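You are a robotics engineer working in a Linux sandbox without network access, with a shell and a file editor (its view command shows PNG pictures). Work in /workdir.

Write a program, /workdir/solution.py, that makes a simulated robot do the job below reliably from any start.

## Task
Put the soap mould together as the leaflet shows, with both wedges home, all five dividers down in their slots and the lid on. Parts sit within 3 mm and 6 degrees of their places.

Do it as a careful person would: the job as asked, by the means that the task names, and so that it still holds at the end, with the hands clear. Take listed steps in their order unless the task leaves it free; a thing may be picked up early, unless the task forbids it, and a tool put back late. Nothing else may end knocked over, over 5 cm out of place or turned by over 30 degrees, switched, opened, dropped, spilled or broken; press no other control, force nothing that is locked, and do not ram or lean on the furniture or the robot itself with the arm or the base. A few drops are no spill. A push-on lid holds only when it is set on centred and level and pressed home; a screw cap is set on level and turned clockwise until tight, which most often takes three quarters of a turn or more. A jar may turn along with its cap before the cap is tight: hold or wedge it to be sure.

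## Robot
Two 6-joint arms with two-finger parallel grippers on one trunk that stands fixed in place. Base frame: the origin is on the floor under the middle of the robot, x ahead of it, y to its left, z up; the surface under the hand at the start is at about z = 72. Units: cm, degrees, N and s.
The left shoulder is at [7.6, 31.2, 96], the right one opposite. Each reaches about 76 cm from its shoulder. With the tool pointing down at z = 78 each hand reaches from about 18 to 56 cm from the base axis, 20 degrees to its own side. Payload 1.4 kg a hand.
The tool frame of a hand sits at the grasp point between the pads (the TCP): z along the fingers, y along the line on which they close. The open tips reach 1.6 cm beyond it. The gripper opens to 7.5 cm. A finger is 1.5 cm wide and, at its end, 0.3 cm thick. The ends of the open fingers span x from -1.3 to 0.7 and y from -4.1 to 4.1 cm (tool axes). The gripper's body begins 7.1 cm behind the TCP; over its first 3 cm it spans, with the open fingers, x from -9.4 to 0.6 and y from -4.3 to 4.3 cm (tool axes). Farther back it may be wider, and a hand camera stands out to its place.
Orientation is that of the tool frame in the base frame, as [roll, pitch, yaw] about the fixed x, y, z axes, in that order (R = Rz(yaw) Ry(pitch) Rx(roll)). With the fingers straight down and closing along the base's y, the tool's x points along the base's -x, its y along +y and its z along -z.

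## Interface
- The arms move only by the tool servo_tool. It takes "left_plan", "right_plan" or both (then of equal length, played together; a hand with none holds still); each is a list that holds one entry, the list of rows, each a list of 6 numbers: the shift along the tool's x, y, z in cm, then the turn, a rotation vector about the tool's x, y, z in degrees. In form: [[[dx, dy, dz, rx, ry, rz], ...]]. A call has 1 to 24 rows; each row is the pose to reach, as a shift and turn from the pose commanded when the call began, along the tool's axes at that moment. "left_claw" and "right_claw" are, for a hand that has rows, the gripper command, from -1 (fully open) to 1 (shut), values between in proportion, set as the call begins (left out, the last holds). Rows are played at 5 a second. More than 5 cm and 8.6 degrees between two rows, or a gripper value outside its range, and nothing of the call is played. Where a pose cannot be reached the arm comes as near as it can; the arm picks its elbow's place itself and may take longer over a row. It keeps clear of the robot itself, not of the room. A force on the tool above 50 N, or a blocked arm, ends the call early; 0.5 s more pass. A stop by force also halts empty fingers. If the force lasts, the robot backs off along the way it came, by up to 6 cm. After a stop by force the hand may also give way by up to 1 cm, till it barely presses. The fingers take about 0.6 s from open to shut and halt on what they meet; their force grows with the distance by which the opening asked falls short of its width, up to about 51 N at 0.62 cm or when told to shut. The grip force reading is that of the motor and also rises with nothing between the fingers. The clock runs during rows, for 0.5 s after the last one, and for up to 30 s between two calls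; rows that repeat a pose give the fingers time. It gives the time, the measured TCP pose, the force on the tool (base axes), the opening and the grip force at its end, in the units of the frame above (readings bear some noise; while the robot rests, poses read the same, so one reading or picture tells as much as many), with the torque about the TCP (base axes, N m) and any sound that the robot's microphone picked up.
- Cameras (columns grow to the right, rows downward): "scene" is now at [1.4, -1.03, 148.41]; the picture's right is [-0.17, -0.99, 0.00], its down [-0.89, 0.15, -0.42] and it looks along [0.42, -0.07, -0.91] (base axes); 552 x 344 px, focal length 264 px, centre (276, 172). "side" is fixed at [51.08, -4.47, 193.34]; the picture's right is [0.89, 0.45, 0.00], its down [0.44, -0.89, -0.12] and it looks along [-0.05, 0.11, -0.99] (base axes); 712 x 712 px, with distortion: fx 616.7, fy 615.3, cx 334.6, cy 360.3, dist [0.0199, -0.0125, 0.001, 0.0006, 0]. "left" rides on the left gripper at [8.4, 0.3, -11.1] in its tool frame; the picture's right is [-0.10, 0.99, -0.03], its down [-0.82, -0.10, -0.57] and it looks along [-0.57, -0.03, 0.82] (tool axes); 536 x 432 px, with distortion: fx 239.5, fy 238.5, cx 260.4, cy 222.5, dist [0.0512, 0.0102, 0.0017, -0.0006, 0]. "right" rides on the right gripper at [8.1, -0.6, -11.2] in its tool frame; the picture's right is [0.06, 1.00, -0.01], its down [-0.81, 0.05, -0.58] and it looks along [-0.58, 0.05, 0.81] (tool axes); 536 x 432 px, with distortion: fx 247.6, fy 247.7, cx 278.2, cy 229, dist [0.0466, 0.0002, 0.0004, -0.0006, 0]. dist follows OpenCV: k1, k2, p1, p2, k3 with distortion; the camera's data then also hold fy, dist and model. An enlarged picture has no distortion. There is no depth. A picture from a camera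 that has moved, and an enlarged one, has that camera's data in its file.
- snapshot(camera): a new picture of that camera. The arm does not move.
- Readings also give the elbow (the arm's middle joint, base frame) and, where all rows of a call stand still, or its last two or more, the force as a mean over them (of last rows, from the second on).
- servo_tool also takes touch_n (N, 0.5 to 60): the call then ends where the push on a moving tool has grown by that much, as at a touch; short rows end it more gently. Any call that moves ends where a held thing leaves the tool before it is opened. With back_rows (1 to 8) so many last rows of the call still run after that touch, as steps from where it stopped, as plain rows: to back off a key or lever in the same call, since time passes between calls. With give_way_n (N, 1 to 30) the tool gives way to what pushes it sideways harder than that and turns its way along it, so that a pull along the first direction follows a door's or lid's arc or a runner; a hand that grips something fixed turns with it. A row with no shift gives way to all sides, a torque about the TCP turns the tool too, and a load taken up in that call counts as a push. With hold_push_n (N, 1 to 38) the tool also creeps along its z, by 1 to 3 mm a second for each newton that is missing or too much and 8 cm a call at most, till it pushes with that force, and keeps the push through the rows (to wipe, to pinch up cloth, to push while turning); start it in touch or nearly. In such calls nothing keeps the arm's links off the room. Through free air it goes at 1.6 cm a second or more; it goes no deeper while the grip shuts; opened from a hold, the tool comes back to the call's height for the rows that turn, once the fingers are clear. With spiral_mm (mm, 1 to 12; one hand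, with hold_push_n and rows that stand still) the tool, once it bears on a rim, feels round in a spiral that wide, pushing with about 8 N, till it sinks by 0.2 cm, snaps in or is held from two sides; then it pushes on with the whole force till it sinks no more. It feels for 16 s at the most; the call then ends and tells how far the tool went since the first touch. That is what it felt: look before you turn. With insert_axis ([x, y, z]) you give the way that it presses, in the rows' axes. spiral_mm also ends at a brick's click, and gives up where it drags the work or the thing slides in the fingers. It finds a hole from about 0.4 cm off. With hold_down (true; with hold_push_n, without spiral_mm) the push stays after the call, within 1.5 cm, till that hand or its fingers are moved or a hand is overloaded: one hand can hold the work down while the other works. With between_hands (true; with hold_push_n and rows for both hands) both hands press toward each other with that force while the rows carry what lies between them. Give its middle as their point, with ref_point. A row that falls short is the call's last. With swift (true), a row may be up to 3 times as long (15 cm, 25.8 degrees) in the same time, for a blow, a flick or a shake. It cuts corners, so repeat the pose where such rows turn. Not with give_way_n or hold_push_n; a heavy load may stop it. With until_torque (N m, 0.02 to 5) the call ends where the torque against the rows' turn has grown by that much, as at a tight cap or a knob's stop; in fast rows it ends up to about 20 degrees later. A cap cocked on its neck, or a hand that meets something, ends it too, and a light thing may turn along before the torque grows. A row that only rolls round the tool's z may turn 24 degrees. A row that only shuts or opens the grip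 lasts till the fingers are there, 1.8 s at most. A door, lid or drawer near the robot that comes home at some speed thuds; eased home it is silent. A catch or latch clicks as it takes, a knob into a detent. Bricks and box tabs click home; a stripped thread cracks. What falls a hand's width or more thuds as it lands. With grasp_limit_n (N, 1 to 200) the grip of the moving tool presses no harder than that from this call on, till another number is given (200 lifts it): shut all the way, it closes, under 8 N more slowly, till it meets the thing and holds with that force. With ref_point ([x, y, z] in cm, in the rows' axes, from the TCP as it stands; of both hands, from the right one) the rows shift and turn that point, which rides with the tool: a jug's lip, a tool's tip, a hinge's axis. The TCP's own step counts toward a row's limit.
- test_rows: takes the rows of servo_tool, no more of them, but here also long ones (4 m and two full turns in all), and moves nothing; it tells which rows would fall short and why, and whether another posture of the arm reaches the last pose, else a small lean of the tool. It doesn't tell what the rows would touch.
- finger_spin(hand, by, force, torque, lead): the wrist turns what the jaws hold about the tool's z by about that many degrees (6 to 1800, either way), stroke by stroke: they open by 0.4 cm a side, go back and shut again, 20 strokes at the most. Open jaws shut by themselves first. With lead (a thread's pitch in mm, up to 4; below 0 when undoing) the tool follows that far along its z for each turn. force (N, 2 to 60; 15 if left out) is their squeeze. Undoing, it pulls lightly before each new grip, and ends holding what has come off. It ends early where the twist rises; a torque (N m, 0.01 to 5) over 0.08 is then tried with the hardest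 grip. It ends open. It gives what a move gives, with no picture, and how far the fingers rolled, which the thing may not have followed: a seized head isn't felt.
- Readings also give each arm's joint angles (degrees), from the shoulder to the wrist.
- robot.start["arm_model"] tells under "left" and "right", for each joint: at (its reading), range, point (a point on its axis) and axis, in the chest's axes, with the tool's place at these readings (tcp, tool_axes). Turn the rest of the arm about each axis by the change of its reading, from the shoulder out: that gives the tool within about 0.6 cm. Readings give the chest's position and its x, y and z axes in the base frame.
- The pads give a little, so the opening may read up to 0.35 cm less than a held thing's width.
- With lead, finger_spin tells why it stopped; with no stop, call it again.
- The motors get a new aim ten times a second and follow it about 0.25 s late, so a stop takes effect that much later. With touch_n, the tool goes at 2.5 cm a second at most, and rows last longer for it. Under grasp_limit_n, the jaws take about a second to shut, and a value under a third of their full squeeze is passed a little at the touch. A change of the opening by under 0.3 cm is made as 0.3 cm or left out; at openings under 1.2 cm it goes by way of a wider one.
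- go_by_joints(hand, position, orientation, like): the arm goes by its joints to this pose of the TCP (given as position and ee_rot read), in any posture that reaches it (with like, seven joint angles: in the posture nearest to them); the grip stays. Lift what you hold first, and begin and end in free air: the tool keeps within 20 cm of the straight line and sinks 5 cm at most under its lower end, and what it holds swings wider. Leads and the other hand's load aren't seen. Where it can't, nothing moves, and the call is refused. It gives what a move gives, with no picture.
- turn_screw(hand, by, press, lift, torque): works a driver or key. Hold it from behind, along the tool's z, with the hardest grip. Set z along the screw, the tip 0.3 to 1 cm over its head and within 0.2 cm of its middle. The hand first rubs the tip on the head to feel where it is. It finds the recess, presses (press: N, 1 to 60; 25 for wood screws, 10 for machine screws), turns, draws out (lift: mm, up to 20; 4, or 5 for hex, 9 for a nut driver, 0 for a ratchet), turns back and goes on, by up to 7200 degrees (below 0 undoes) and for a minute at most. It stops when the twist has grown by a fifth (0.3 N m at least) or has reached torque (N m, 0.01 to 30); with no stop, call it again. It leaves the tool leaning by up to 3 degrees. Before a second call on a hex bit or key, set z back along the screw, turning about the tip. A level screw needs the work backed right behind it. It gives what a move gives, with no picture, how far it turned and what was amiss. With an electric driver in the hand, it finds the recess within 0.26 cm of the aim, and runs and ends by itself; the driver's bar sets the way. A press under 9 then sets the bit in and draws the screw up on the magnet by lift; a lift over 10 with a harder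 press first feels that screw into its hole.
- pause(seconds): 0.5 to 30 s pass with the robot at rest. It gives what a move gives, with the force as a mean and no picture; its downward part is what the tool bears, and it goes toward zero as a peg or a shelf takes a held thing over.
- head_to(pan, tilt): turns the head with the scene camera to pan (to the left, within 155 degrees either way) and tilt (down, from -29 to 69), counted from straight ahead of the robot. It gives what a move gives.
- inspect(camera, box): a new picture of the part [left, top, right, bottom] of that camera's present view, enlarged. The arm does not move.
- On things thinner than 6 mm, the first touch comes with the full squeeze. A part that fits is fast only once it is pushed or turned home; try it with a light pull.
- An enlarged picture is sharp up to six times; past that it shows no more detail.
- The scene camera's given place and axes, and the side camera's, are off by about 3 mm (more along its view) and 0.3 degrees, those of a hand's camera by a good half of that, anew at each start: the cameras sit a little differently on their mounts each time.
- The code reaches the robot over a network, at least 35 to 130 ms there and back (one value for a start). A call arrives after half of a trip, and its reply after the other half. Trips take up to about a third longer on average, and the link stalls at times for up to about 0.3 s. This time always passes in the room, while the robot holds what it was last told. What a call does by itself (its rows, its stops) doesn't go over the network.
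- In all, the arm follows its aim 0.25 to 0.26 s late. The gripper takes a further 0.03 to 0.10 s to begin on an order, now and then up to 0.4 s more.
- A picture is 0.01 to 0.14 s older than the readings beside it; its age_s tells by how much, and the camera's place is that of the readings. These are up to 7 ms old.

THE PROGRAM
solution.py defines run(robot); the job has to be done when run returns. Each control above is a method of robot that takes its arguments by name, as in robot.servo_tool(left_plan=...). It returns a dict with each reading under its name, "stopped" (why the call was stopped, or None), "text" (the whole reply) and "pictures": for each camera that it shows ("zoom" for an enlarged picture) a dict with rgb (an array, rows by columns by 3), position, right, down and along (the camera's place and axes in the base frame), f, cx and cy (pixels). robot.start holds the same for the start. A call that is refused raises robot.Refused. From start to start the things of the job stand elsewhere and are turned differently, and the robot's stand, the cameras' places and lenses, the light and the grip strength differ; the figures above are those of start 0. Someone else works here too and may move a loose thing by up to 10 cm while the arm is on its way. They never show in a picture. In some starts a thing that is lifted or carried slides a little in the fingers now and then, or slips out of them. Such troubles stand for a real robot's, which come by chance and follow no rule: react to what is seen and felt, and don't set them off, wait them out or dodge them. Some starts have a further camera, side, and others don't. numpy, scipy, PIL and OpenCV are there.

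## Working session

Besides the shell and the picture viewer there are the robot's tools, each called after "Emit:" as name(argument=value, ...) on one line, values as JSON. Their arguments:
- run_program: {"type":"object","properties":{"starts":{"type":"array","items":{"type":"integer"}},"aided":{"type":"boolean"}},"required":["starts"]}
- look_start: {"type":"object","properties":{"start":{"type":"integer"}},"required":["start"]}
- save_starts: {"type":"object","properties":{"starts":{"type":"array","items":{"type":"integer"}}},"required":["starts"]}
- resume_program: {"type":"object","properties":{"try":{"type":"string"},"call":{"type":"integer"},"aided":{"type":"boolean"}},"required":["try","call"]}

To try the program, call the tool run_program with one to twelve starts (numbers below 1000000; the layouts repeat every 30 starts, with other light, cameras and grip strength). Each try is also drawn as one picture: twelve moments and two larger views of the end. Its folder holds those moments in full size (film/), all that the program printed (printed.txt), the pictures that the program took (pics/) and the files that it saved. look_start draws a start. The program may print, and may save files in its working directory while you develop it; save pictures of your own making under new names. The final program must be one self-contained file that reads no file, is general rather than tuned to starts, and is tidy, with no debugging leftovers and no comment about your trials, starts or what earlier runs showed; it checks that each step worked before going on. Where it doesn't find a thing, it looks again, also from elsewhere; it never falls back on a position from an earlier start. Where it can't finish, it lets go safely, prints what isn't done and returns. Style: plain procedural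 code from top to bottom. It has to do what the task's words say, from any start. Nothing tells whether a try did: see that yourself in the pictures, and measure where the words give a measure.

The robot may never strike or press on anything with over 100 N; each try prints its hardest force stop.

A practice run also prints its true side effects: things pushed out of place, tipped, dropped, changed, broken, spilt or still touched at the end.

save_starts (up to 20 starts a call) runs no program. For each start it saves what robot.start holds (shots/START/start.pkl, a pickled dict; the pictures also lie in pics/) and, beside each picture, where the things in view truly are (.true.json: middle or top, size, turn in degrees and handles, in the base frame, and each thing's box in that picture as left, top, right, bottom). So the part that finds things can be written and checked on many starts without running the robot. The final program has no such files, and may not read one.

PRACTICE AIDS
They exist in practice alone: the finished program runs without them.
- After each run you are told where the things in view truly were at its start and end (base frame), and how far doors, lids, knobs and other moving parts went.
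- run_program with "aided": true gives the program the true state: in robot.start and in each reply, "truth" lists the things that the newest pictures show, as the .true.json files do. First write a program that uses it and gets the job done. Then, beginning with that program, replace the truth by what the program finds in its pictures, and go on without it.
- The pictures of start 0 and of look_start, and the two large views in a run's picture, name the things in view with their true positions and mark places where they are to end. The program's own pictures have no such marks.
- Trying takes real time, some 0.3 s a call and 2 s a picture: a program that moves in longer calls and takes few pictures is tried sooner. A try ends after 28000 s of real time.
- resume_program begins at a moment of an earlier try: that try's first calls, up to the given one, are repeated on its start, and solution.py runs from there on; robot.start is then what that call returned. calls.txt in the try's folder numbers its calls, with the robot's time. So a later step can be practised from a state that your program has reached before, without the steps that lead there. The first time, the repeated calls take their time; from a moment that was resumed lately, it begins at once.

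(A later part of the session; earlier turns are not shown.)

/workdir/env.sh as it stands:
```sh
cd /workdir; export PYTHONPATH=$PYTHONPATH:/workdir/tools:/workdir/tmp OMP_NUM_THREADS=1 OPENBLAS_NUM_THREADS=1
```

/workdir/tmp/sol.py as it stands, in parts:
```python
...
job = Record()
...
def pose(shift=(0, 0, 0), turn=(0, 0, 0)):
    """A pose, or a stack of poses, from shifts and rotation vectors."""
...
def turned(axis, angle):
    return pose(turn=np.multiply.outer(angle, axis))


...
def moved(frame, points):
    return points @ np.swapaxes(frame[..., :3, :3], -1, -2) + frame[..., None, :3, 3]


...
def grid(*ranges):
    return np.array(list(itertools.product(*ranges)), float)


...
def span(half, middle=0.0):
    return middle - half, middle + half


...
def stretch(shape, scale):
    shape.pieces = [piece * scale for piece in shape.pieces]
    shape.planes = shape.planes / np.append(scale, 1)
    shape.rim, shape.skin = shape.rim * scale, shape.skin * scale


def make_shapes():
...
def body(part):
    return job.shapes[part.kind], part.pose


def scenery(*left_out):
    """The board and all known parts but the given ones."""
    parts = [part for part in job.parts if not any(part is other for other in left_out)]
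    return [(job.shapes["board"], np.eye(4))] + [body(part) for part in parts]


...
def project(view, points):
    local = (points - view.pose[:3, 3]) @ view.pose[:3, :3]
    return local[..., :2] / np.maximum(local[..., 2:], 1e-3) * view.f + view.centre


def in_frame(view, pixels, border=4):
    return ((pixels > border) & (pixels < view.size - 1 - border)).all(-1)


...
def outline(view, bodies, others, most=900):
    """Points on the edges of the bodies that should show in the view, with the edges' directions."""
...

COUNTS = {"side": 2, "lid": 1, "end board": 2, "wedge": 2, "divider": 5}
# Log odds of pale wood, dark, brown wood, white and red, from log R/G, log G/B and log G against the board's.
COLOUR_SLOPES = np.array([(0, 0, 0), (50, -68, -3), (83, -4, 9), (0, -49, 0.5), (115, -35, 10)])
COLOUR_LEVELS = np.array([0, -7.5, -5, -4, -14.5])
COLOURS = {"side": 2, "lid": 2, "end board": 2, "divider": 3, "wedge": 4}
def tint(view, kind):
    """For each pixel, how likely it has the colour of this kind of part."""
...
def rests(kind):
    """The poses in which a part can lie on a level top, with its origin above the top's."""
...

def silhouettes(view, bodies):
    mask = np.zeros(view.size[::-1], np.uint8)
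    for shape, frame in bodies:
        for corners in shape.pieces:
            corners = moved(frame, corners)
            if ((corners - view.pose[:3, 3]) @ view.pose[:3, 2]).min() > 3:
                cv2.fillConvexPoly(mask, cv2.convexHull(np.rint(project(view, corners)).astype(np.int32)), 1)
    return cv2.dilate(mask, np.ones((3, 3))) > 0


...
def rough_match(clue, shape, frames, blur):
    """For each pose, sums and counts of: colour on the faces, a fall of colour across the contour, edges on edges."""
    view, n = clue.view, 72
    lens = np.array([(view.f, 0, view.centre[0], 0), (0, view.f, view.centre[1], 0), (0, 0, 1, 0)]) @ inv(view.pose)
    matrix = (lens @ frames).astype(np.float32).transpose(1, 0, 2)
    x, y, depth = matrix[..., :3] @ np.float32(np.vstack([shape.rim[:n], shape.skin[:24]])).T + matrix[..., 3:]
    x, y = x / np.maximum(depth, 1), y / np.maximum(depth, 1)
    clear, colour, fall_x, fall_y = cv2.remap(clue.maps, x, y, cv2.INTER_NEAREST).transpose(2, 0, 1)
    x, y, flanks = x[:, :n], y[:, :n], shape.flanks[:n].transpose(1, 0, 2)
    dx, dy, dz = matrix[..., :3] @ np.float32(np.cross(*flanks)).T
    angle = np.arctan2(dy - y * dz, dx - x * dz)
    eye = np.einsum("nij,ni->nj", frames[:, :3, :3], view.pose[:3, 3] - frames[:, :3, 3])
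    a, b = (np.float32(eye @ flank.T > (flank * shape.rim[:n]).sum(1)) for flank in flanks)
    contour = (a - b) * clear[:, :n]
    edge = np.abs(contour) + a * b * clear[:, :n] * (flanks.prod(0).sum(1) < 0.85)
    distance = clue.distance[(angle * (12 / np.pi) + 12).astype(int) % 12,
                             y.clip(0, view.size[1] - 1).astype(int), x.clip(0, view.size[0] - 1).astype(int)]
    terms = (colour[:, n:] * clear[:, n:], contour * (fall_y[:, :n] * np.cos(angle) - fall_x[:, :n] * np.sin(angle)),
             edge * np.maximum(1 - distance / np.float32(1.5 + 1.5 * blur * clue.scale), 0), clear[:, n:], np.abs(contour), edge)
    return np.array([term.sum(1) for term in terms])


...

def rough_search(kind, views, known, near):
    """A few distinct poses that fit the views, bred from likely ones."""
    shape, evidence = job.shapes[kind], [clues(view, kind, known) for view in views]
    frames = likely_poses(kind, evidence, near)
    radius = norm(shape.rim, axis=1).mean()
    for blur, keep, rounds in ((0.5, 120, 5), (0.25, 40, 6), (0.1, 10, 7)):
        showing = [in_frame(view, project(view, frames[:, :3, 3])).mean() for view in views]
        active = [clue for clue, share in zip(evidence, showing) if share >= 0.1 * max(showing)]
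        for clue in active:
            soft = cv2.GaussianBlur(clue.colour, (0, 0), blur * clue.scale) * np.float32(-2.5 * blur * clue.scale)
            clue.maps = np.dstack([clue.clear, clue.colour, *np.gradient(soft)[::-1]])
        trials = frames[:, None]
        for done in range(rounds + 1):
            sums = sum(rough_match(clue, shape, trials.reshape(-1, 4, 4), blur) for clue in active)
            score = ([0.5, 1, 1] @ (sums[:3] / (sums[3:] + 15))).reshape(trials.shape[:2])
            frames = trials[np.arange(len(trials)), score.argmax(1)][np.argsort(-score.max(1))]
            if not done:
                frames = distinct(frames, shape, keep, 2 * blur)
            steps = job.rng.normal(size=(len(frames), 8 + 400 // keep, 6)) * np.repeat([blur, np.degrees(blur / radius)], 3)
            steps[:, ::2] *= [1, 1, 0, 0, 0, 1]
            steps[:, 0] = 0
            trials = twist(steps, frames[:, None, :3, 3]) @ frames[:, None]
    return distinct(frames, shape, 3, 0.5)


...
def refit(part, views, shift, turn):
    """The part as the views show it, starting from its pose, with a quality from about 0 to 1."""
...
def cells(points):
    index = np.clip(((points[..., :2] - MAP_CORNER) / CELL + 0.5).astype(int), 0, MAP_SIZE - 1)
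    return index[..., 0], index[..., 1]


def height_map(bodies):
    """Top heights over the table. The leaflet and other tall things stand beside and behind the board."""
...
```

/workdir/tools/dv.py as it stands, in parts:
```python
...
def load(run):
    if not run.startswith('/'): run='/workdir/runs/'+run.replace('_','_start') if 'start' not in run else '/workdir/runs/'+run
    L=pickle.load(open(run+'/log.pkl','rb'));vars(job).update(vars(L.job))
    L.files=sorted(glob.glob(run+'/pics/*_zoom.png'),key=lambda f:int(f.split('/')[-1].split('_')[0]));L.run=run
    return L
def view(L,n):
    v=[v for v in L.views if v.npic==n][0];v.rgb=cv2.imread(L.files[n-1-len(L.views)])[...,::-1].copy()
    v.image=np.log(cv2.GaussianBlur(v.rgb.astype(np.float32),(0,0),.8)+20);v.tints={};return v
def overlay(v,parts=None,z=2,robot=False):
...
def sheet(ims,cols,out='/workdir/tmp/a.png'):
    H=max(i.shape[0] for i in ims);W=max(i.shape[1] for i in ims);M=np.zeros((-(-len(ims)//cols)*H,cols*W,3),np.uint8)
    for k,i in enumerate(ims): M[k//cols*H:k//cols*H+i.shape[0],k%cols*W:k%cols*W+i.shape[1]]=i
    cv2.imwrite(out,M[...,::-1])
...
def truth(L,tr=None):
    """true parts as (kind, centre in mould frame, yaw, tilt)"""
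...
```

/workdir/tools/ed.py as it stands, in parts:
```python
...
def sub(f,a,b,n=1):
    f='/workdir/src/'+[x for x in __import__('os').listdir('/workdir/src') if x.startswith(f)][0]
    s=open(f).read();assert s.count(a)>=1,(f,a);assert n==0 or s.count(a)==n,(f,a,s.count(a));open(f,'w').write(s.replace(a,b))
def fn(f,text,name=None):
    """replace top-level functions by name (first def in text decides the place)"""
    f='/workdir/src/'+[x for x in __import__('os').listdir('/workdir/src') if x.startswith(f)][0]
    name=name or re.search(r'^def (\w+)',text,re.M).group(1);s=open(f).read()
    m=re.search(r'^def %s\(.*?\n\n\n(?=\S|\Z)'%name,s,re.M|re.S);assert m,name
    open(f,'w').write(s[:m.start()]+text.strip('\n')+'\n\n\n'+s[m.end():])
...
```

```bash
. /workdir/env.sh; cd /workdir; cat src/p8*.py src/dev.py src/t_survey.py build.sh tools/ed.py tools/dv.py tools/t_hunt.py
```

```text
# ---------------------------------------------------------------- getting to know the workplace

def start_job(robot):
    job.robot, job.rng = robot, np.random.default_rng(0)
    job.model, job.fixes, job.parts, job.arms = np.zeros(len(MODEL_SPREAD)), [], [], {}
    job.head, job.head_trim = given_pose(robot.start["pictures"]["scene"]), np.eye(4)
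    make_shapes()
    for name, side, first in (("left", 1, 11), ("right", -1, 29)):
        mount = inv(read_pose(robot.start, name)) @ given_pose(robot.start["pictures"][name])
        job.arms[name] = Record(name=name, side=side, shoulder=np.array([6.0, 30 * side, 96]), terms=slice(first, first + 18),
                                given_mount=mount, mount=mount, trim=np.eye(4), sag=np.zeros(6), held=None)
    take_readings(robot.start)
    height = 11 + min(robot.start[name + "_position"][2] for name in job.arms)
    for arm in job.arms.values():
        arm.command = arm.joints
        above = forward(arm, arm.joints) @ turned(Y, -20)
        above[2, 3] = height
        aside = pose((28, 50 * arm.side, height)) @ turned(Z, 42 * arm.side) @ turned(Y, 150)
        play(arm, paced(arm, [arm.joints, inverse(arm, above), inverse(arm, aside)], 4), OPEN)


def aimed_tools(arm, eyes, target, pitch, roll):
    """Tool poses with the camera at the eyes and the target pitch degrees above the picture's middle."""
    along = unit(target - eyes)
    axis = np.cross(Z, along)
    cameras = pose(eyes, unit(axis) * np.degrees(np.arccos(along[..., 2:]))) @ turned(Z, roll) @ turned(X, -pitch)
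    return cameras @ inv(arm.mount)


def park_joints(arm):
    """High up at the robot's side, where the hand doesn't hide the board and its camera sees the mould."""
    eyes = moved(inv(mould_frame(job.model)), job.rng.uniform((12, 28, 0), (40, 58, 0), (6000, 3)) * [1, arm.side, 1])
    eyes[:, 2] = job.rng.uniform(34, 48, len(eyes))
    tools = aimed_tools(arm, eyes, 3 * Z, 24, job.rng.uniform(0, 360, len(eyes)))
    joints = joints_for(arm, tools)
    points = moved(tools, hand_points(OPEN)[::12])
    head = camera_now("scene")[:3, 3]
    shadow = head + (points - head) * head[2] / (head[2] - points[..., 2:])
    hides = np.minimum(42 - np.abs(shadow[..., 0]), shadow[..., 1] + 22).max(1)
    low = TALL_THINGS + 2 - points[..., 2].min(1)
    cost = strain(joints) + np.abs(joints[:, 5]) / 100 + norm(eyes, axis=1) / 20 + np.maximum(hides, 0) / 3 + 2 * np.maximum(low, 0)
    return joints[np.argmin(cost)]


def park(arm):
    if np.abs(arm.park - arm.joints).max() > 6:
        travel(arm, tool_at(arm, arm.park))


def viewpoint(arm, target, direction, distance, clearance):
    """A tool pose that shows target from about that direction."""
    count = 3000
    directions = unit(unit(np.array(direction, float)) + 0.3 * job.rng.normal(size=(count, 3)))
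    eyes = target + directions * distance * job.rng.uniform(1, 1.25, (count, 1))
    tools = aimed_tools(arm, eyes, target, 21, job.rng.uniform(0, 360, count))
    joints = joints_for(arm, tools)
    points = moved(tools, hand_points(OPEN)[::5])
    gap = (points[..., 2] - ndimage.maximum_filter(height_map(scenery()), 31)[cells(points)]).min(1)
    gap = np.minimum(gap - 3, points[..., 2].min(1) - clearance)
    cost = strain(joints) + 5 * norm(directions - unit(np.array(direction, float)), axis=1) + 3 * np.maximum(-gap, 0)
    return tools[np.argmin(cost + np.abs(joints - arm.joints).max(1) / 100)]


def find_board():
    """Look for the dark base on the pale board with the head's camera."""
    base = grid(np.linspace(-10, 10, 7), np.linspace(-6.5, 6.5, 5), [2.5])
    pale = np.vstack([grid(np.linspace(-12, 12, 7), (-11, -15, -19), [0]), grid((-14, 14.5), np.linspace(-8, 8, 5), [0]),
                      grid(np.linspace(-10, 10, 5), [12], [0])])
    pattern = np.append(-np.ones(len(base)), np.ones(len(pale)))
    trials = grid(np.arange(30, 80, 1.5), np.arange(-42, 42, 1.5), np.arange(62, 88, 6), np.arange(-130, -49, 5))
    for pan, tilt in ((0, 58), (25, 58), (-25, 58), (0, 45)):
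        take_readings(job.robot.head_to(pan=pan, tilt=tilt))
        job.model[:4] = 0
        view = photograph("scene")
        light = cv2.GaussianBlur(view.image[..., 1], (0, 0), 1.2)
        match = []
        for chunk in np.array_split(trials, 30):
            values = lookup(light, project(view, moved(mould_frame(chunk), np.vstack([base, pale]))))
            match.extend(values @ (pattern - pattern.mean()) / (values.std(1) + 0.15))
        match = np.array(match)
        for _ in range(3):
            job.model[:4] = best = trials[match.argmax()]
            match[norm(trials[:, :2] - best[:2], axis=1) < 8] = -np.inf
            close = photograph("scene", -5 * Y, 26)
            if close is None:
                continue
            for _ in range(3):
                close.pose = camera_now("scene")
                fit = align([close], scenery(), [], 0 * Z, np.array([1.2, 2, 3]), np.array([0.3, 0.3, 2.5]), 0.03)
                found = mould_frame(job.model) @ fit.motion
                job.model[:4] = *found[:3, 3], np.degrees(np.arctan2(found[1, 0], found[0, 0]))
            close.pose = camera_now("scene")
            if locate(close, 0 * Z, 0.4, 0.3):
                learn_from(close, 0 * Z)
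                return True
    return False


def survey():
    """Calibrate both arms and the shapes' scale on views from several sides; gives those views."""
    views = []
    for arm in job.arms.values():
        s = -arm.side
        wishes = (((0, -2, 2), (0.3 * s, -0.6, 1)), ((0, -2, 2), (0.8 * s, -0.3, 1)), ((4 * s, -9, 1), (-0.4 * s, -0.5, 1)),
                  ((21 * s, -9, 2), (-0.5 * s, -0.2, 1)), ((23 * s, 0, 2), (0, -0.5, 1)), ((23 * s, -10, 2), (0.25 * s, -0.3, 1)))
        error = 3.0
        for target, direction in np.array(wishes, float):
            travel(arm, viewpoint(arm, target, direction, 28, 13))
            view = photograph(arm.name, target, 17)
            if view is not None and locate(view, target, 0.7 * error, error):
                learn_from(view, target)
                views.append(view)
                error = 1.0
                fit = align([view], scenery(), [], target, 0.5, 0.5, 0.04 if abs(target[0]) < 10 and len(views) < 3 else 1e-6)
                rescale(views, fit.taller)
        arm.park = park_joints(arm)
        park(arm)
    of_mould = [view for view in views if abs(view.target[0]) < 10]
    rescale(views, np.median([0] + [align([v], scenery(), [], v.target, 0.5, 0.5, 0.02).taller for v in of_mould]))
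    views += [photograph("scene", np.array([x, -4.0, 2]), 16) for x in (0, -24, 24)]
    views += [photograph(name, -4 * Y, 20) for name in job.arms]
    views = [view for view in views if view is not None and locate(view, view.target, 0.7, 0.7)]
    job.fixes = []
    for view in views:
        learn_from(view, view.target)
    rescale(views, 0)
    job.head_trim = np.eye(4)
    return views



# ---- development harness
import pickle as _pk, time as _tm, copy as _cp, traceback as _tb, os as _os
np.set_printoptions(precision=2,suppress=True,linewidth=200)
_D=Record(log=[],n=0,truth=None,t=0,npic=0,out=None,views=[])
def dbg(*a):
    if _D.out is None: _D.out=open('dbg.txt','w')
    print('[%d p%d t%.0f c%.0f]'%(_D.n,_D.npic,_D.t,_tm.process_time()),*[round(float(x),2) if isinstance(x,(float,np.floating)) else x for x in a],file=_D.out,flush=True)
class _Proxy:
    def __init__(s,r):
        s._r=r;s.start=r.start;s.Refused=r.Refused;s._keep('start',{},r.start)
    def _keep(s,name,kw,r):
        if r.get('truth'): _D.truth=r['truth']
        _D.t=r.get('t',_D.t)
        _D.log.append((name,kw,{k:(v if k!='pictures' else {c:{a:(b if a!='rgb' else b.shape) for a,b in p.items()} for c,p in v.items()}) for k,v in r.items()}))
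        if r.get('stopped'): dbg('STOPPED',name,r['stopped'])
        for w in('thud','click','crack','short'):
            if w in r.get('text',''): i=r['text'].index(w);dbg('TEXT',r['text'][max(0,i-80):i+120].replace('\n',' '))
    def __getattr__(s,name):
        def f(**kw):
            r=getattr(s._r,name)(**kw);_D.n+=1;_D.npic+=name=='inspect';s._keep(name,kw,r);return r
        return f
_photograph=photograph
def photograph(*a,**k):
    v=_photograph(*a,**k)
    if v is not None: v.npic=_D.npic;v.truth=_D.truth;_D.views.append(v)
    for o in _D.views[:-60]: o.image=None;o.tints={}
    return v
_locate=locate
def locate(view,target,*a):
    p=view.pose;ok=_locate(view,target,*a);t=pose(target)
    dbg('  locate',view.camera,view.npic,ok,view.share,view.count,difference(view.pose@inv(p)@t,t));view.parts=[(q.kind,q.pose) for q in job.parts];return ok
def _save():
    vs=[Record(**{k:x for k,x in vars(v).items() if k not in('image','tints')}) for v in _D.views]
    _pk.dump(Record(log=_D.log,views=vs,job=Record(**{k:v for k,v in vars(job).items() if k!='robot'})),open('log.pkl','wb'))
_run=run
def run(robot):
    try: _run(_Proxy(robot))
    except Exception: dbg(_tb.format_exc());print(_tb.format_exc()[-600:])
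    finally: dbg('end');_save()
def run(robot):
    start_job(robot)
    dbg(find_board(), job.model[:5])
    job.sv=[v.npic for v in survey()]
    dbg(job.model[:5],job.scale.round(3).tolist())
#!/bin/bash
# build.sh [test files...]
cd /workdir; cat src/p[0-9]*.py "$@" src/dev.py > solution.py; cp solution.py tmp/sol.py; python -m py_compile solution.py
import re
def sub(f,a,b,n=1):
    f='/workdir/src/'+[x for x in __import__('os').listdir('/workdir/src') if x.startswith(f)][0]
    s=open(f).read();assert s.count(a)>=1,(f,a);assert n==0 or s.count(a)==n,(f,a,s.count(a));open(f,'w').write(s.replace(a,b))
def fn(f,text,name=None):
    """replace top-level functions by name (first def in text decides the place)"""
    f='/workdir/src/'+[x for x in __import__('os').listdir('/workdir/src') if x.startswith(f)][0]
    name=name or re.search(r'^def (\w+)',text,re.M).group(1);s=open(f).read()
    m=re.search(r'^def %s\(.*?\n\n\n(?=\S|\Z)'%name,s,re.M|re.S);assert m,name
    open(f,'w').write(s[:m.start()]+text.strip('\n')+'\n\n\n'+s[m.end():])
def rm(f,name):
    f='/workdir/src/'+[x for x in __import__('os').listdir('/workdir/src') if x.startswith(f)][0]
    s=open(f).read();m=re.search(r'^def %s\(.*?\n\n\n(?=\S|\Z)'%name,s,re.M|re.S);assert m,name
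    open(f,'w').write(s[:m.start()]+s[m.end():])
"""offline helpers: load a run's log and views"""
import glob,pickle,sys,time
from sol import *
import sol
sol._D.out=sys.stdout
def load(run):
    if not run.startswith('/'): run='/workdir/runs/'+run.replace('_','_start') if 'start' not in run else '/workdir/runs/'+run
    L=pickle.load(open(run+'/log.pkl','rb'));vars(job).update(vars(L.job))
    L.files=sorted(glob.glob(run+'/pics/*_zoom.png'),key=lambda f:int(f.split('/')[-1].split('_')[0]));L.run=run
    return L
def view(L,n):
    v=[v for v in L.views if v.npic==n][0];v.rgb=cv2.imread(L.files[n-1-len(L.views)])[...,::-1].copy()
    v.image=np.log(cv2.GaussianBlur(v.rgb.astype(np.float32),(0,0),.8)+20);v.tints={};return v
def overlay(v,parts=None,z=2,robot=False):
    im=cv2.resize((255*(v.rgb/255.)**.8).astype(np.uint8),None,fx=z,fy=z,interpolation=cv2.INTER_CUBIC)
    parts=getattr(v,'parts',[]) if parts is None else parts
    B=[(job.shapes['board'],np.eye(4))]+[(job.shapes[k],p) for k,p in parts]
    for i,b in enumerate(B):
        for p in project(v,outline(v,[b],B,9999)[0]): cv2.circle(im,tuple(np.rint(((p+.5)*z-.5)*16).astype(int).tolist()),10,(0,255,0) if i==0 else(0,120,255),-1,cv2.LINE_AA,4)
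    if robot:
        for s,f in v.robot:
            P=project(v,moved(v.pose@f,s.rim))
            for p in P[in_frame(v,P)]: cv2.circle(im,tuple(np.rint(((p+.5)*z-.5)*16).astype(int).tolist()),10,(255,0,255),-1,cv2.LINE_AA,4)
    cv2.putText(im,'%d %s %.2f'%(v.npic,v.camera,getattr(v,'share',0)),(4,18),0,.6,(255,255,0),2)
    return im
def sheet(ims,cols,out='/workdir/tmp/a.png'):
    H=max(i.shape[0] for i in ims);W=max(i.shape[1] for i in ims);M=np.zeros((-(-len(ims)//cols)*H,cols*W,3),np.uint8)
    for k,i in enumerate(ims): M[k//cols*H:k//cols*H+i.shape[0],k%cols*W:k%cols*W+i.shape[1]]=i
    cv2.imwrite(out,M[...,::-1])
if __name__=='__main__':
    L=load(sys.argv[1]);z=float(sys.argv[2]);ns=sys.argv[3:]
    sheet([overlay(view(L,int(n.strip('r'))),z=z) if n[-1]!='r' else cv2.resize(view(L,int(n[:-1])).rgb,None,fx=z,fy=z) for n in ns],min(len(ns),int(3.1/z)))
KN={'slotted side':'side','end board':'end board','divider':'divider','wedge':'wedge','mould lid':'lid'}
def truth(L,tr=None):
    """true parts as (kind, centre in mould frame, yaw, tilt)"""
    al=[t for _,_,r in L.log for t in r.get('truth') or []];b=[t for t in al if t['name']=='mould base'][0]
    yaw=b['yaw'];k=b['size'][0]/23.2;c=np.r_[b['centre'][:2],b['foot_top_z'][0]]
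    d=np.mean([t['centre'] for t in L.log[0][2]['truth'] if t['name']=='slotted side'],0)-c;y2=np.degrees(np.arctan2(d[1],d[0])-np.arctan2(1.45,-26.6))
    if abs(y2-yaw)<.7: yaw=y2
    I=inv(pose(c,yaw*Z))
    return [(KN[t['name']],moved(I,np.array([t['centre']]))[0],(t['yaw']-yaw+180)%360-180,t.get('tilt',0)) for t in(tr or L.log[0][2]['truth']) if t['name'] in KN]
from dv import *
for r in sys.argv[1:]:
    L=load(r);V=[view(L,n) for n in job.sv];T=truth(L);job.parts=[];t=time.time();o=[]
    for k,n in COUNTS.items():
        for i in range(n):
            p=hunt(k,V)
            if p is None: o.append(k[0]+'NONE');continue
            c=moved(p.pose,np.array([[0,0,1.96*(k=='lid')]]))[0];e=min(norm(c-x[1]) for x in T if x[0]==k)
            o.append('%s%d'%(k[0],100*p.quality)+('(ERR %.1f)'%e if e>.45 else '')+('[%d]'%np.degrees(np.arccos(p.pose[2,2])) if k=='wedge' else ''))
    print(r,*o,[x[3] for x in T if x[0]=='wedge'],'%.0fs'%(time.time()-t),flush=True)
    pickle.dump(job.parts,open(f'tmp/parts_{r}.pkl','wb'))
```

View /workdir/start0/pics/000_scene.png

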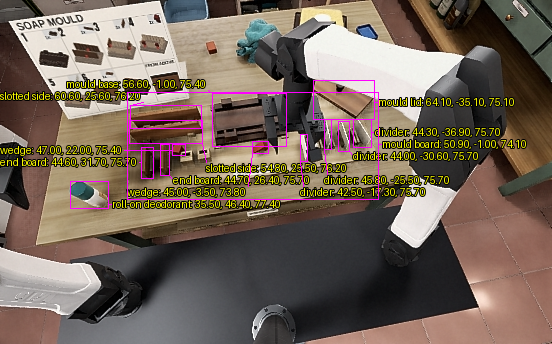

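```bash
. /workdir/env.sh; cd /workdir; cat env.sh; cat tools/d_hunt.py; python - <<'E'
from dv import *
L=load('009_2');print(job.sv)
sheet([view(L,n).rgb for n in job.sv],5)
E
```

```text
cd /workdir; export PYTHONPATH=$PYTHONPATH:/workdir/tools:/workdir/tmp OMP_NUM_THREADS=1 OPENBLAS_NUM_THREADS=1
from dv import *
def sc(kind,V,F,blur):
    S=0
    for v in V:
        clue=clues(v,kind,scenery()[1:]);soft = cv2.GaussianBlur(clue.colour, (0, 0), blur * clue.scale) * np.float32(-2.5 * blur * clue.scale)
        clue.maps = np.dstack([clue.clear, clue.colour, *np.gradient(soft)[::-1]]);S=S+rough_match(clue,job.shapes[kind],F,blur)
    return (S[:3]/(S[3:]+15)).T
for r,kind in zip(sys.argv[1::2],sys.argv[2::2]):
    L=load(r);V=[view(L,n) for n in job.sv];T=[x for x in truth(L) if x[0]==kind];got=pickle.load(open(f'tmp/parts_{r}.pkl','rb'))
    job.parts=[p for p in got if p.kind==kind and min(norm(p.pose[:3,3]-x[1]) for x in T)<.45]
    T=[x for x in T if all(norm(p.pose[:3,3]-x[1])>.45 for p in job.parts)]
    F=np.array([refit(Record(kind=k,pose=pose(c-(1.96*Z if k=='lid' else 0),(y+{'side':180,'lid':0,'wedge':0}.get(k,90))*Z)),V,.2,1).pose for k,c,y,t in T])
    near=np.array([0,0,0,99.]);S=likely_poses(kind,[clues(v,kind,scenery()[1:]) for v in V],near)
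    print(r,kind,'seeds near truth',[int(((norm(S[:,:3,3]-f[:3,3],axis=1)<1.5)&(abs(S[:,:3,1]@f[:3,1])>.98)).sum()) for f in F],np.median(S[:,:3,3],0))
    F=np.concatenate([F,rough_search(kind,V,scenery()[1:],near)[:2]])
    print(np.c_[F[:,:3,3],F[:,:3,1],sc(kind,V,F,.5),sc(kind,V,F,.1)])
[3, 4, 5, 6, 7, 8, 9, 10, 11, 12, 13, 14, 15, 16, 17, 18, 19]
```

View /workdir/tmp/a.png

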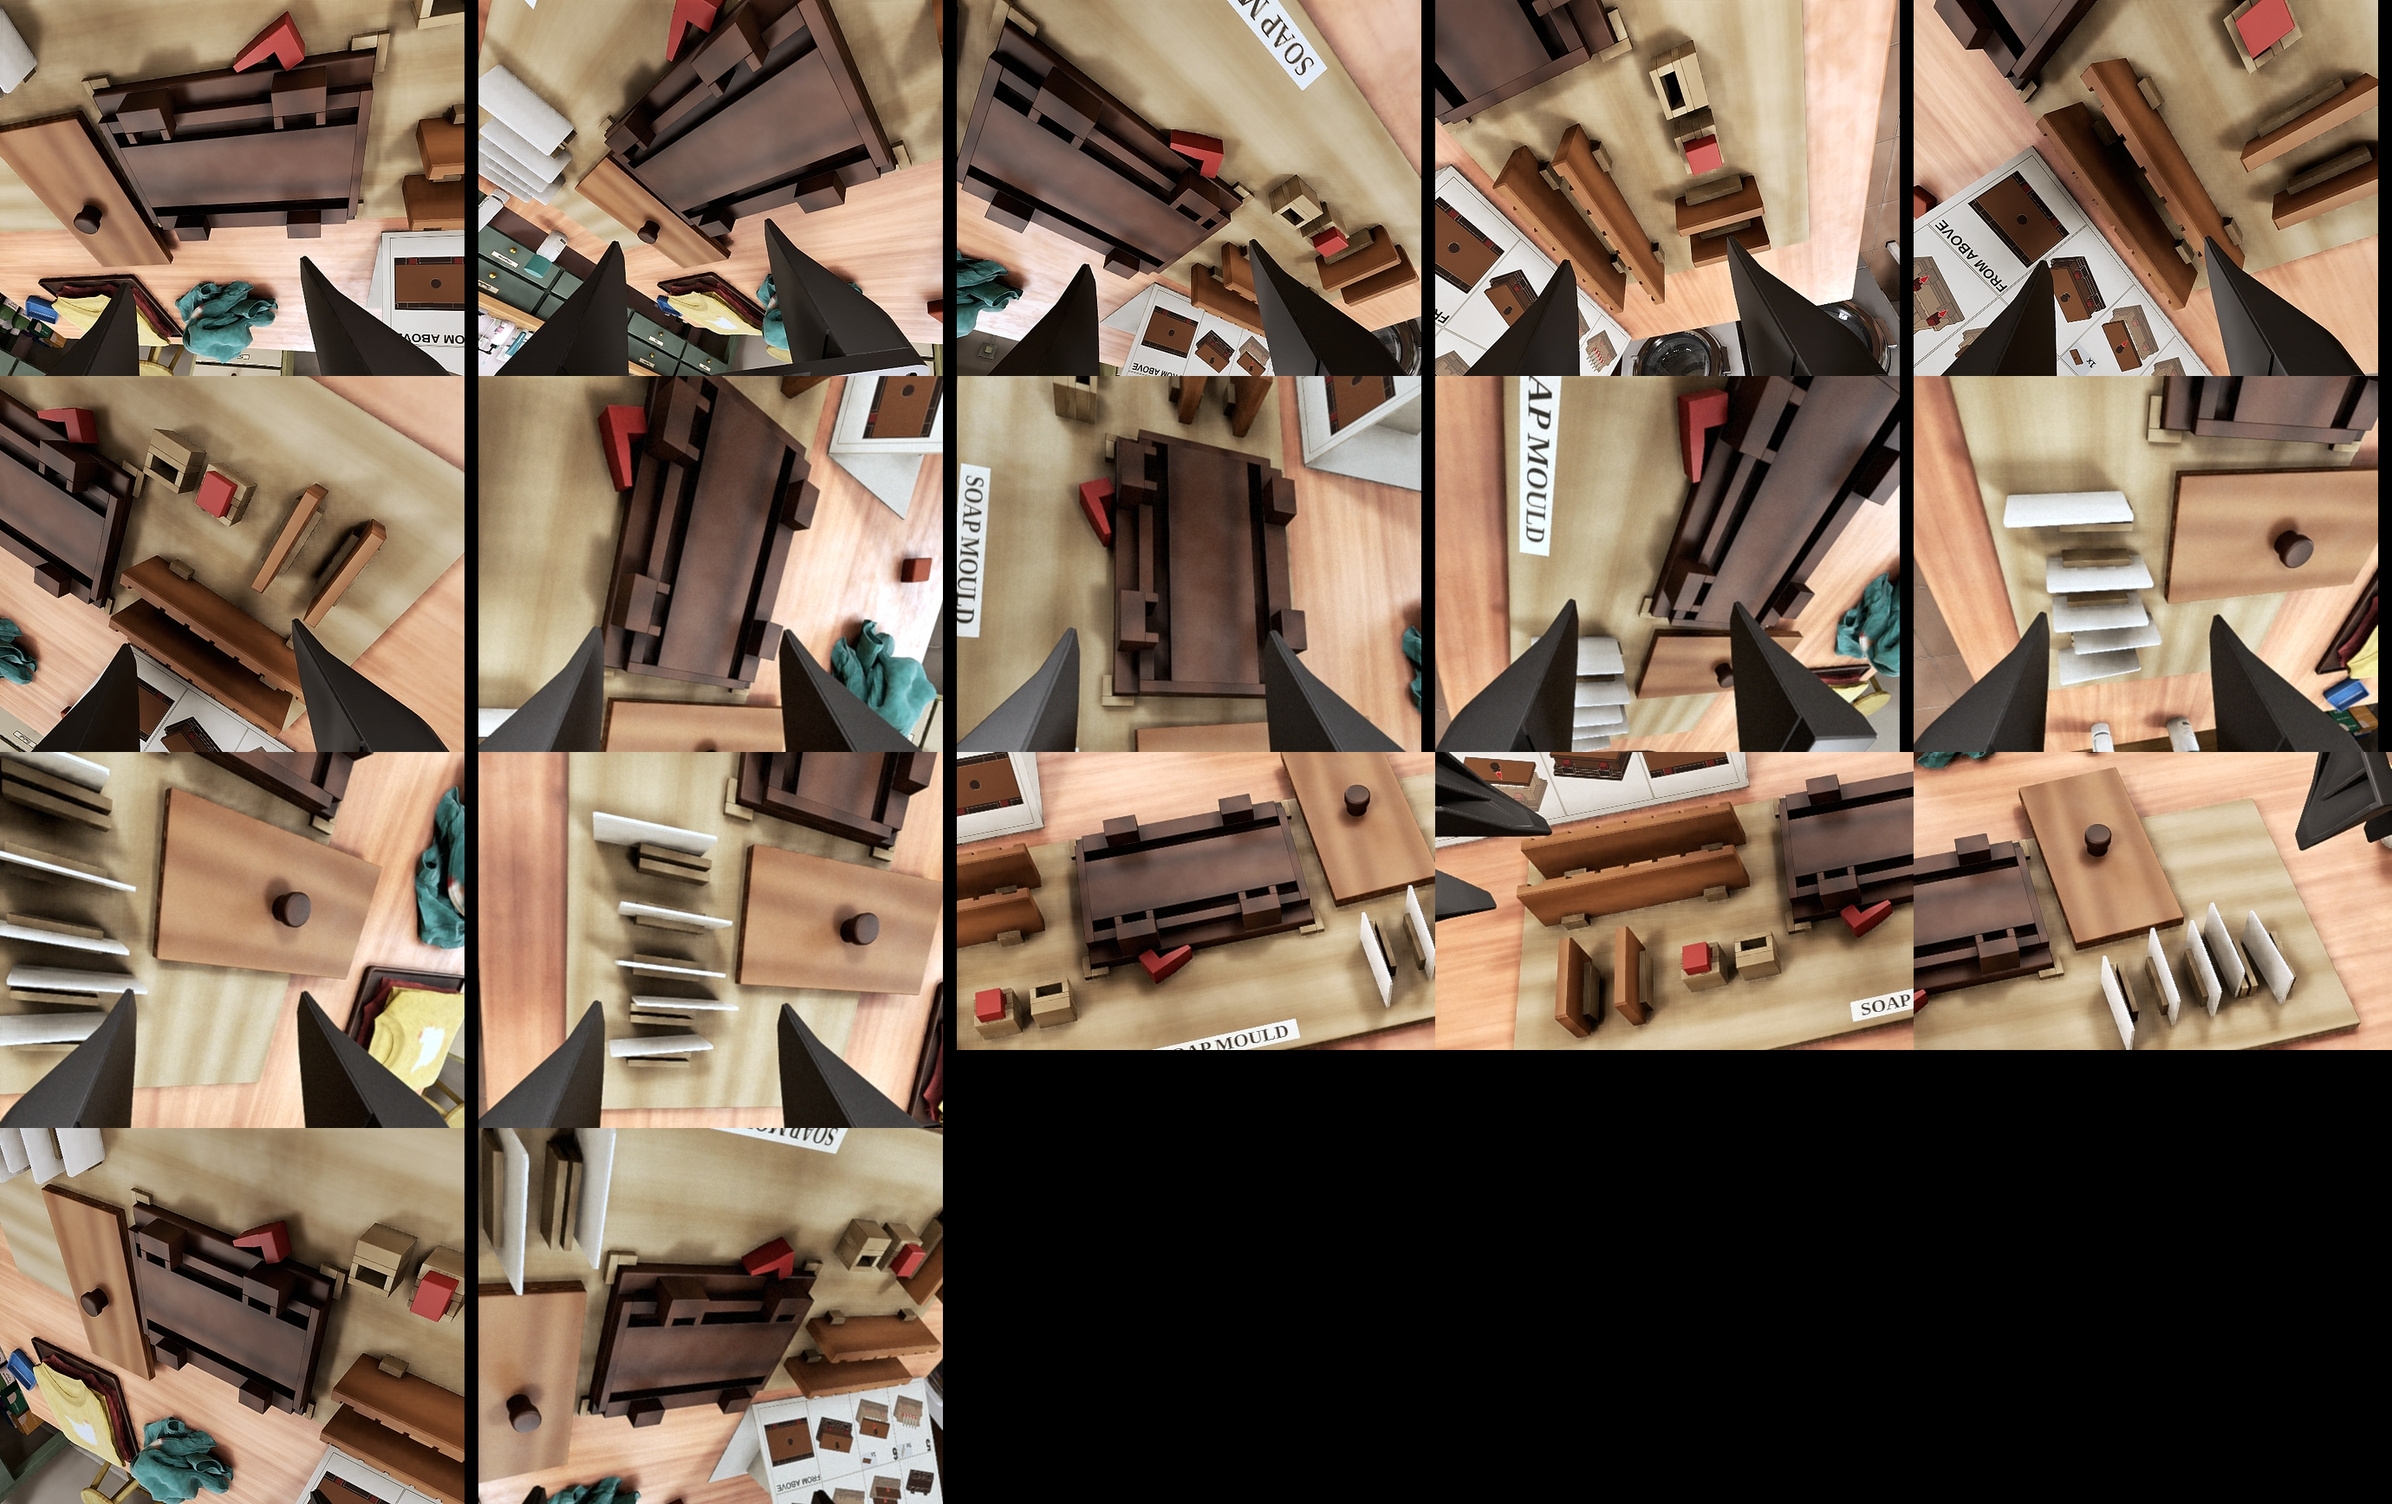

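```bash
. /workdir/env.sh; cd /workdir; python - <<'E'
from ed import *
fn('p6','''
def nearness(view, bodies):
    """For each pixel, one over the depth at which it meets the bodies."""
    result = np.zeros(view.size[::-1], np.float32)
    for shape, frame in bodies:
        for corners, planes in zip(shape.pieces, shape.planes @ inv(frame) @ view.pose):
            corners, planes = moved(frame, corners), np.unique(planes, axis=0)
            pixels = np.clip(project(view, corners), 0, view.size).astype(int)
            (left, top), (right, bottom) = pixels.min(0), pixels.max(0)
            if planes[:, 3].max() > 1.5 and left < right and top < bottom:
                a, b, c = np.float32(-planes[:, :3] / planes[:, 3:]).T[..., None, None]
                y, x = np.ogrid[top:bottom, left:right]
                near = a * np.float32((x - view.centre[0]) / view.f) + (b * np.float32((y - view.centre[1]) / view.f) + c)
                front, back = near[planes[:, 3] > 0].min(0), near[planes[:, 3] < 0].max(0)
                result[top:bottom, left:right] = np.maximum(result[top:bottom, left:right], front * (front > back))
    return result
''','silhouettes')
fn('p6','''
def clues(view, kind):
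    """What known things don't explain: the part's colour, and the distance to edges of each of twelve directions."""
    known = scenery()
    hand = cv2.dilate(nearness(view, [(shape, view.pose @ frame) for shape, frame in view.robot]), np.ones((9, 9)))
    alike = nearness(view, [body(part) for part in job.parts if COLOURS[part.kind] == COLOURS[kind]])
    near = np.maximum(nearness(view, known), hand)
    dx, dy = cv2.Sobel(view.image, -1, 1, 0), cv2.Sobel(view.image, -1, 0, 1)
    edges = cv2.Canny((500 * dx).astype(np.int16), (500 * dy).astype(np.int16), 90, 180, L2gradient=True)
    points, runs = outline(view, known, [], None)
    dashes = project(view, np.stack([points - 0.3 * runs, points + 0.3 * runs], 1))
    cv2.polylines(edges, np.rint(dashes).astype(np.int32), False, 0, 2)
    angle = np.degrees(np.arctan2(-2 * (dx * dy).sum(2), (dy * dy - dx * dx).sum(2))) / 2
    distance = []
    for middle in np.arange(7.5, 180, 15):
        far = np.ones_like(edges)
        far[edges > 0] = np.abs((angle[edges > 0] - middle + 90) % 180 - 90) > 16
        distance.append(cv2.distanceTransform(far, cv2.DIST_L2, 3).clip(0, 250).astype(np.uint8))
    return Record(view=view, colour=np.minimum(tint(view, kind), np.where(alike > 0.99 * near, np.float32(0.3), 1)), near=near,
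                  distance=np.array(distance), scale=view.f / norm(view.target - view.pose[:3, 3]))
''')
sub('p6','''    clear, colour, fall_x, fall_y = cv2.remap(clue.maps, x, y, cv2.INTER_NEAREST).transpose(2, 0, 1)
''','''    near, colour, fall_x, fall_y = cv2.remap(clue.maps, x, y, cv2.INTER_NEAREST, borderValue=9).transpose(2, 0, 1)
    clear = (near * (depth - 0.4) < 1) & (depth > 1)
''')
fn('p6','''
def likely_poses(kind, evidence, centre, radius, upright):
    """Random poses, mostly of rest, that lie where all views show the part's colour."""
    count, rng, lying, shape = 80000, job.rng, rests(kind), job.shapes[kind]
    reach = radius + norm(shape.rim, axis=1).max()
    low, high = np.maximum((-52, -32, -1), centre - reach), np.minimum((52, 26, 11), centre + reach)
    spots = low + 0.5 * np.moveaxis(np.indices(np.maximum(2 * (high - low), 1).astype(int)), 0, -1)
    votes, seen = 0, 0
    for clue in evidence:
        flat = spots.reshape(len(spots), -1, 3)
        maps = np.dstack([clue.near, cv2.dilate(clue.colour, np.ones((5, 5)))])
        near, colour = cv2.remap(maps, np.float32(project(clue.view, flat)), None, cv2.INTER_NEAREST, borderValue=9).transpose(2, 0, 1)
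        clear = np.abs(near * ((flat - clue.view.pose[:3, 3]) @ clue.view.pose[:3, 2] - 0.4)) < 1
        votes, seen = votes + colour * clear, seen + clear
    volume = ((votes + 0.1) / (seen + 0.5)).reshape(spots.shape[:3]) * (height_map([])[cells(spots)] < 0)
    weight = (volume ** 3 * (norm((spots - centre)[..., :2], axis=-1) < radius)).ravel() + 1e-9
    middles = spots.reshape(-1, 3)[rng.choice(len(weight), count, p=weight / weight.sum())] + rng.normal(0, 0.3, (count, 3))
    frames = turned(Z, rng.uniform(0, 360, count)) @ lying[rng.integers(0, 1 if upright else len(lying), count)]
    frames[:, :2, 3] = middles[:, :2]
    if not upright:
        frames[1::3, 2, 3] = middles[1::3, 2]
        frames[::3] = pose(middles[::3], Rotation.random(len(middles[::3]), rng).as_rotvec(degrees=True))
    probes = moved(frames, shape.skin[:20] * 0.95)
    inner = ndimage.map_coordinates(volume, (2 * (probes - low)).T, order=0).mean(0)
    return frames[np.argsort(-inner - rng.uniform(0, 0.4 * inner.max(), count))[:8000]]
''')
sub('p6','''def rough_search(kind, views, known, near):
    """A few distinct poses that fit the views, bred from likely ones."""
    shape, evidence = job.shapes[kind], [clues(view, kind, known) for view in views]
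    frames = likely_poses(kind, evidence, near)
''','''def rough_search(shape, evidence, frames):
    """A few distinct poses that fit the views, bred from the given ones."""
''')
sub('p6','showing = [in_frame(view, project(view, frames[:, :3, 3])).mean() for view in views]','showing = [in_frame(clue.view, project(clue.view, frames[:, :3, 3])).mean() for clue in evidence]')
fn('p6','''
def hunt(kind, views, centre, radius):
    """Look for one more part of this kind within radius of centre; adds it to job.parts."""
    around = centre + grid(span(radius / 2), span(radius / 2), [0])
    evidence = [clues(view, kind) for view in views if in_frame(view, project(view, around)).any()]
    if not evidence:
        return None
    fits = []
    for upright in (True, False):
        frames = rough_search(job.shapes[kind], evidence, likely_poses(kind, evidence, centre, radius, upright))
        fits += [refit(Record(kind=kind, pose=frame), views, 0.15, 2) for frame in frames]
        best = max(fits, key=lambda fit: fit.quality)
        for angle in {"side": [180], "wedge": [90, 180, 270]}.get(kind, []):
            fits.append(refit(Record(kind=kind, pose=best.pose @ turned(Z, angle)), views, 0.15, 2))
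        best = max(fits, key=lambda fit: fit.quality)
        if best.quality > (0.75 if kind == "wedge" else 0.5):
            break
    if best.quality < 0.45:
        return None
    job.parts.append(Record(kind=kind, pose=best.pose, quality=best.quality, place=None))
    return job.parts[-1]
''')
sub('p6','''COUNTS = {"side": 2, "lid": 1, "end board": 2, "wedge": 2, "divider": 5}
''','''COUNTS = {"side": 2, "lid": 1, "end board": 2, "wedge": 2, "divider": 5}
# The middle and the radius of the area of the board that is searched first.
STORES = {"side": (-26.6, 1.4, 5), "lid": (27, 6, 13), "end board": (-29, -12, 8), "wedge": (-10, -11, 20), "divider": (25, -13, 15)}
''')
E
cat > tools/t_hunt.py <<'E'
from dv import *
for r in sys.argv[1:]:
    L=load(r);V=[view(L,n) for n in job.sv];T=truth(L);job.parts=[];t=time.time();o=[]
    sc=job.scale;make_shapes();job.scale=sc
    for s in job.shapes.values(): stretch(s,sc)
    for k,n in COUNTS.items():
        for i in range(n):
            p=hunt(k,V,np.array([*STORES[k][:2],2])*job.scale,STORES[k][2])
            if p is None: o.append(k[0]+'NONE');continue
            c=moved(p.pose,np.array([[0,0,1.96*(k=='lid')]]))[0];e=min(norm(c-x[1]) for x in T if x[0]==k)
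            o.append('%s%d'%(k[0],100*p.quality)+('(ERR %.1f)'%e if e>.45 else '')+('[%d]'%np.degrees(np.arccos(p.pose[2,2])) if k=='wedge' else '')+('FLIP' if k=='side' and p.pose[1,1]<0 else ''))
    print(r,*o,[x[3] for x in T if x[0]=='wedge'],'%.0fs'%(time.time()-t),flush=True)
    pickle.dump(job.parts,open(f'tmp/parts_{r}.pkl','wb'))
E
./build.sh src/t_survey.py
(timeout 550 python tools/t_hunt.py 009_{0,1,2,3} > tmp/h1.txt 2>&1 &  timeout 550 python tools/t_hunt.py 009_{7,11,13,15} > tmp/h2.txt 2>&1; wait); cat tmp/h1.txt tmp/h2.txt
```

```text
Traceback (most recent call last):
  File "/workdir/tools/t_hunt.py", line 8, in <module>
    p=hunt(k,V,np.array([*STORES[k][:2],2])*job.scale,STORES[k][2])
  File "/workdir/tmp/sol.py", line 744, in hunt
    frames = rough_search(job.shapes[kind], evidence, likely_poses(kind, evidence, centre, radius, upright))
  File "/workdir/tmp/sol.py", line 688, in rough_search
    clue.maps = np.dstack([clue.clear, clue.colour, *np.gradient(soft)[::-1]])
                           ^^^^^^^^^^
AttributeError: 'types.SimpleNamespace' object has no attribute 'clear'. Did you mean: 'near'?
Traceback (most recent call last):
  File "/workdir/tools/t_hunt.py", line 8, in <module>
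    p=hunt(k,V,np.array([*STORES[k][:2],2])*job.scale,STORES[k][2])
  File "/workdir/tmp/sol.py", line 744, in hunt
    frames = rough_search(job.shapes[kind], evidence, likely_poses(kind, evidence, centre, radius, upright))
  File "/workdir/tmp/sol.py", line 688, in rough_search
    clue.maps = np.dstack([clue.clear, clue.colour, *np.gradient(soft)[::-1]])
                           ^^^^^^^^^^
AttributeError: 'types.SimpleNamespace' object has no attribute 'clear'. Did you mean: 'near'?
```

```bash
. /workdir/env.sh; cd /workdir; sed -i 's/np.dstack(\[clue.clear, clue.colour/np.dstack([clue.near, clue.colour/' src/p6*; ./build.sh src/t_survey.py
(timeout 550 python tools/t_hunt.py 009_{0,1,2,3} > tmp/h1.txt 2>&1 &  timeout 550 python tools/t_hunt.py 009_{7,11,13,15} > tmp/h2.txt 2>&1; wait); cat tmp/h1.txt tmp/h2.txt
```

```text
009_0 s74 s73 l68 e91 e90 w88[0] w91[57] d78 d74 d74 d81 d62 [56, 0] 27s
009_1 s84 s82 l49 e57(ERR 0.7) e92 w93[89] w91[90] d70 d70(ERR 0.5) d76 d68 d70(ERR 0.5) [90, 90] 27s
009_2 s78 s73 l60 e90 e93 w89[0] w87[90] d74 d85 d72 d67 d75 [0, 90] 29s
009_3 s76 s73 l63 e91 e90 w90[0] w85[1] d77 d81 d72 d72 d80 [0, 0] 24s
009_7 s78 s77 l68 e95 e94 w91[0] w94[89] d88 d84 d88 d84 d66 [0, 90] 30s
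009_11 s75 s72 l75 e86 e90 w90[90] w87[89] d74 d72 d75 d72 d72 [90, 90] 30s
009_13 s59 s57 l64 e93 e82 w83[0] w72[89] d80 d72 d67 d70 d65 [0, 90] 26s
009_15 s69 s51(ERR 0.8) l71 e87 e82 w87[1] w75[88] d76 d70 d68 d72 d71 [90, 0] 26s
```

```bash
. /workdir/env.sh; cd /workdir; cat > tools/v_hunt.py <<'E'
from dv import *
ims=[]
for a in sys.argv[1:]:
    r,ns=a.split(':');L=load(r);P=pickle.load(open(f'tmp/parts_{r}.pkl','rb'))
    sc=job.scale;make_shapes();job.scale=sc
    for s in job.shapes.values(): stretch(s,sc)
    ims+=[overlay(view(L,int(n)),[(p.kind,p.pose) for p in P],1.5) for n in ns.split(',')]
sheet(ims,2)
E
python tools/v_hunt.py 009_1:8,13 009_15:7,8; python - <<'E'
from dv import *
for r in('009_1','009_15'):
    L=load(r);T=truth(L);print(job.scale)
    for p in pickle.load(open(f'tmp/parts_{r}.pkl','rb')):
        x=min([x for x in T if x[0]==p.kind],key=lambda x:norm(p.pose[:3,3]-x[1]));print(p.kind,p.pose[:3,3],p.pose[:3,3]-x[1],p.pose[:3,2])
E
```

```text
[1.01 1.01 1.04]
side [-26.82   4.34   3.27] [-0.3   0.02  0.07] [ 0.01 -0.01  1.  ]
side [-26.85  -1.5    3.25] [-0.31 -0.07  0.05] [ 0. -0.  1.]
lid [24.35 13.09 -0.45] [ 0.26 -0.12 -2.15] [-0.02  0.05  1.  ]
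end board [-32.12 -11.6    2.72] [ 0.72 -0.05  0.12] [-0.25  0.    0.97]
end board [-27.84 -11.74   2.67] [-0.34 -0.16  0.07] [ 0. -0.  1.]
wedge [ -9.19 -12.49   1.14] [-0.1  -0.15 -0.06] [-0.98 -0.21  0.01]
wedge [-18.78  -5.73   1.17] [-0.27 -0.04 -0.03] [-0.78 -0.63 -0.01]
divider [ 21.71 -13.19   2.74] [ 0.24 -0.1   0.14] [0. 0. 1.]
divider [ 34.02 -13.15   2.77] [ 0.43 -0.06  0.17] [-0.01  0.    1.  ]
divider [ 27.64 -14.01   2.73] [ 0.32 -0.04  0.13] [-0.01 -0.    1.  ]
divider [ 15.98 -13.19   2.79] [ 0.17 -0.1   0.19] [0.01 0.   1.  ]
divider [ 29.92 -13.14   2.91] [0.36 0.02 0.31] [-0.01 -0.01  1.  ]
[0.98 0.98 1.05]
side [-26.03  -1.45   3.27] [ 0.15 -0.02 -0.03] [ 0. -0.  1.]
side [-26.09   5.07   3.27] [ 0.12  0.78 -0.03] [ 0.04 -0.24  0.97]
lid [34.25  8.01 -0.18] [-0.24 -0.12 -1.98] [0.05 0.05 1.  ]
end board [-32.16 -11.38   2.72] [ 0.23 -0.03  0.02] [0. 0. 1.]
end board [-26.96 -11.39   2.72] [ 0.2  -0.02  0.02] [0. 0. 1.]
wedge [-15.12 -11.7    2.3 ] [ 0.16  0.07 -0.1 ] [-0.02  0.    1.  ]
wedge [ -5.25 -10.45   1.12] [ 0.   -0.02  0.02] [-0.98 -0.22  0.02]
divider [ 32.97 -12.76   2.76] [-0.06  0.14  0.06] [-0. -0.  1.]
divider [ 15.39 -10.79   2.76] [0.02 0.04 0.06] [ 0.01 -0.01  1.  ]
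divider [ 30.24 -11.94   2.76] [-0.1   0.1   0.06] [0.01 0.   1.  ]
divider [ 22.07 -15.12   2.75] [-0.03  0.1   0.05] [0.01 0.01 1.  ]
divider [ 24.99 -12.78   2.74] [-0.11  0.05  0.04] [ 0. -0.  1.]
```

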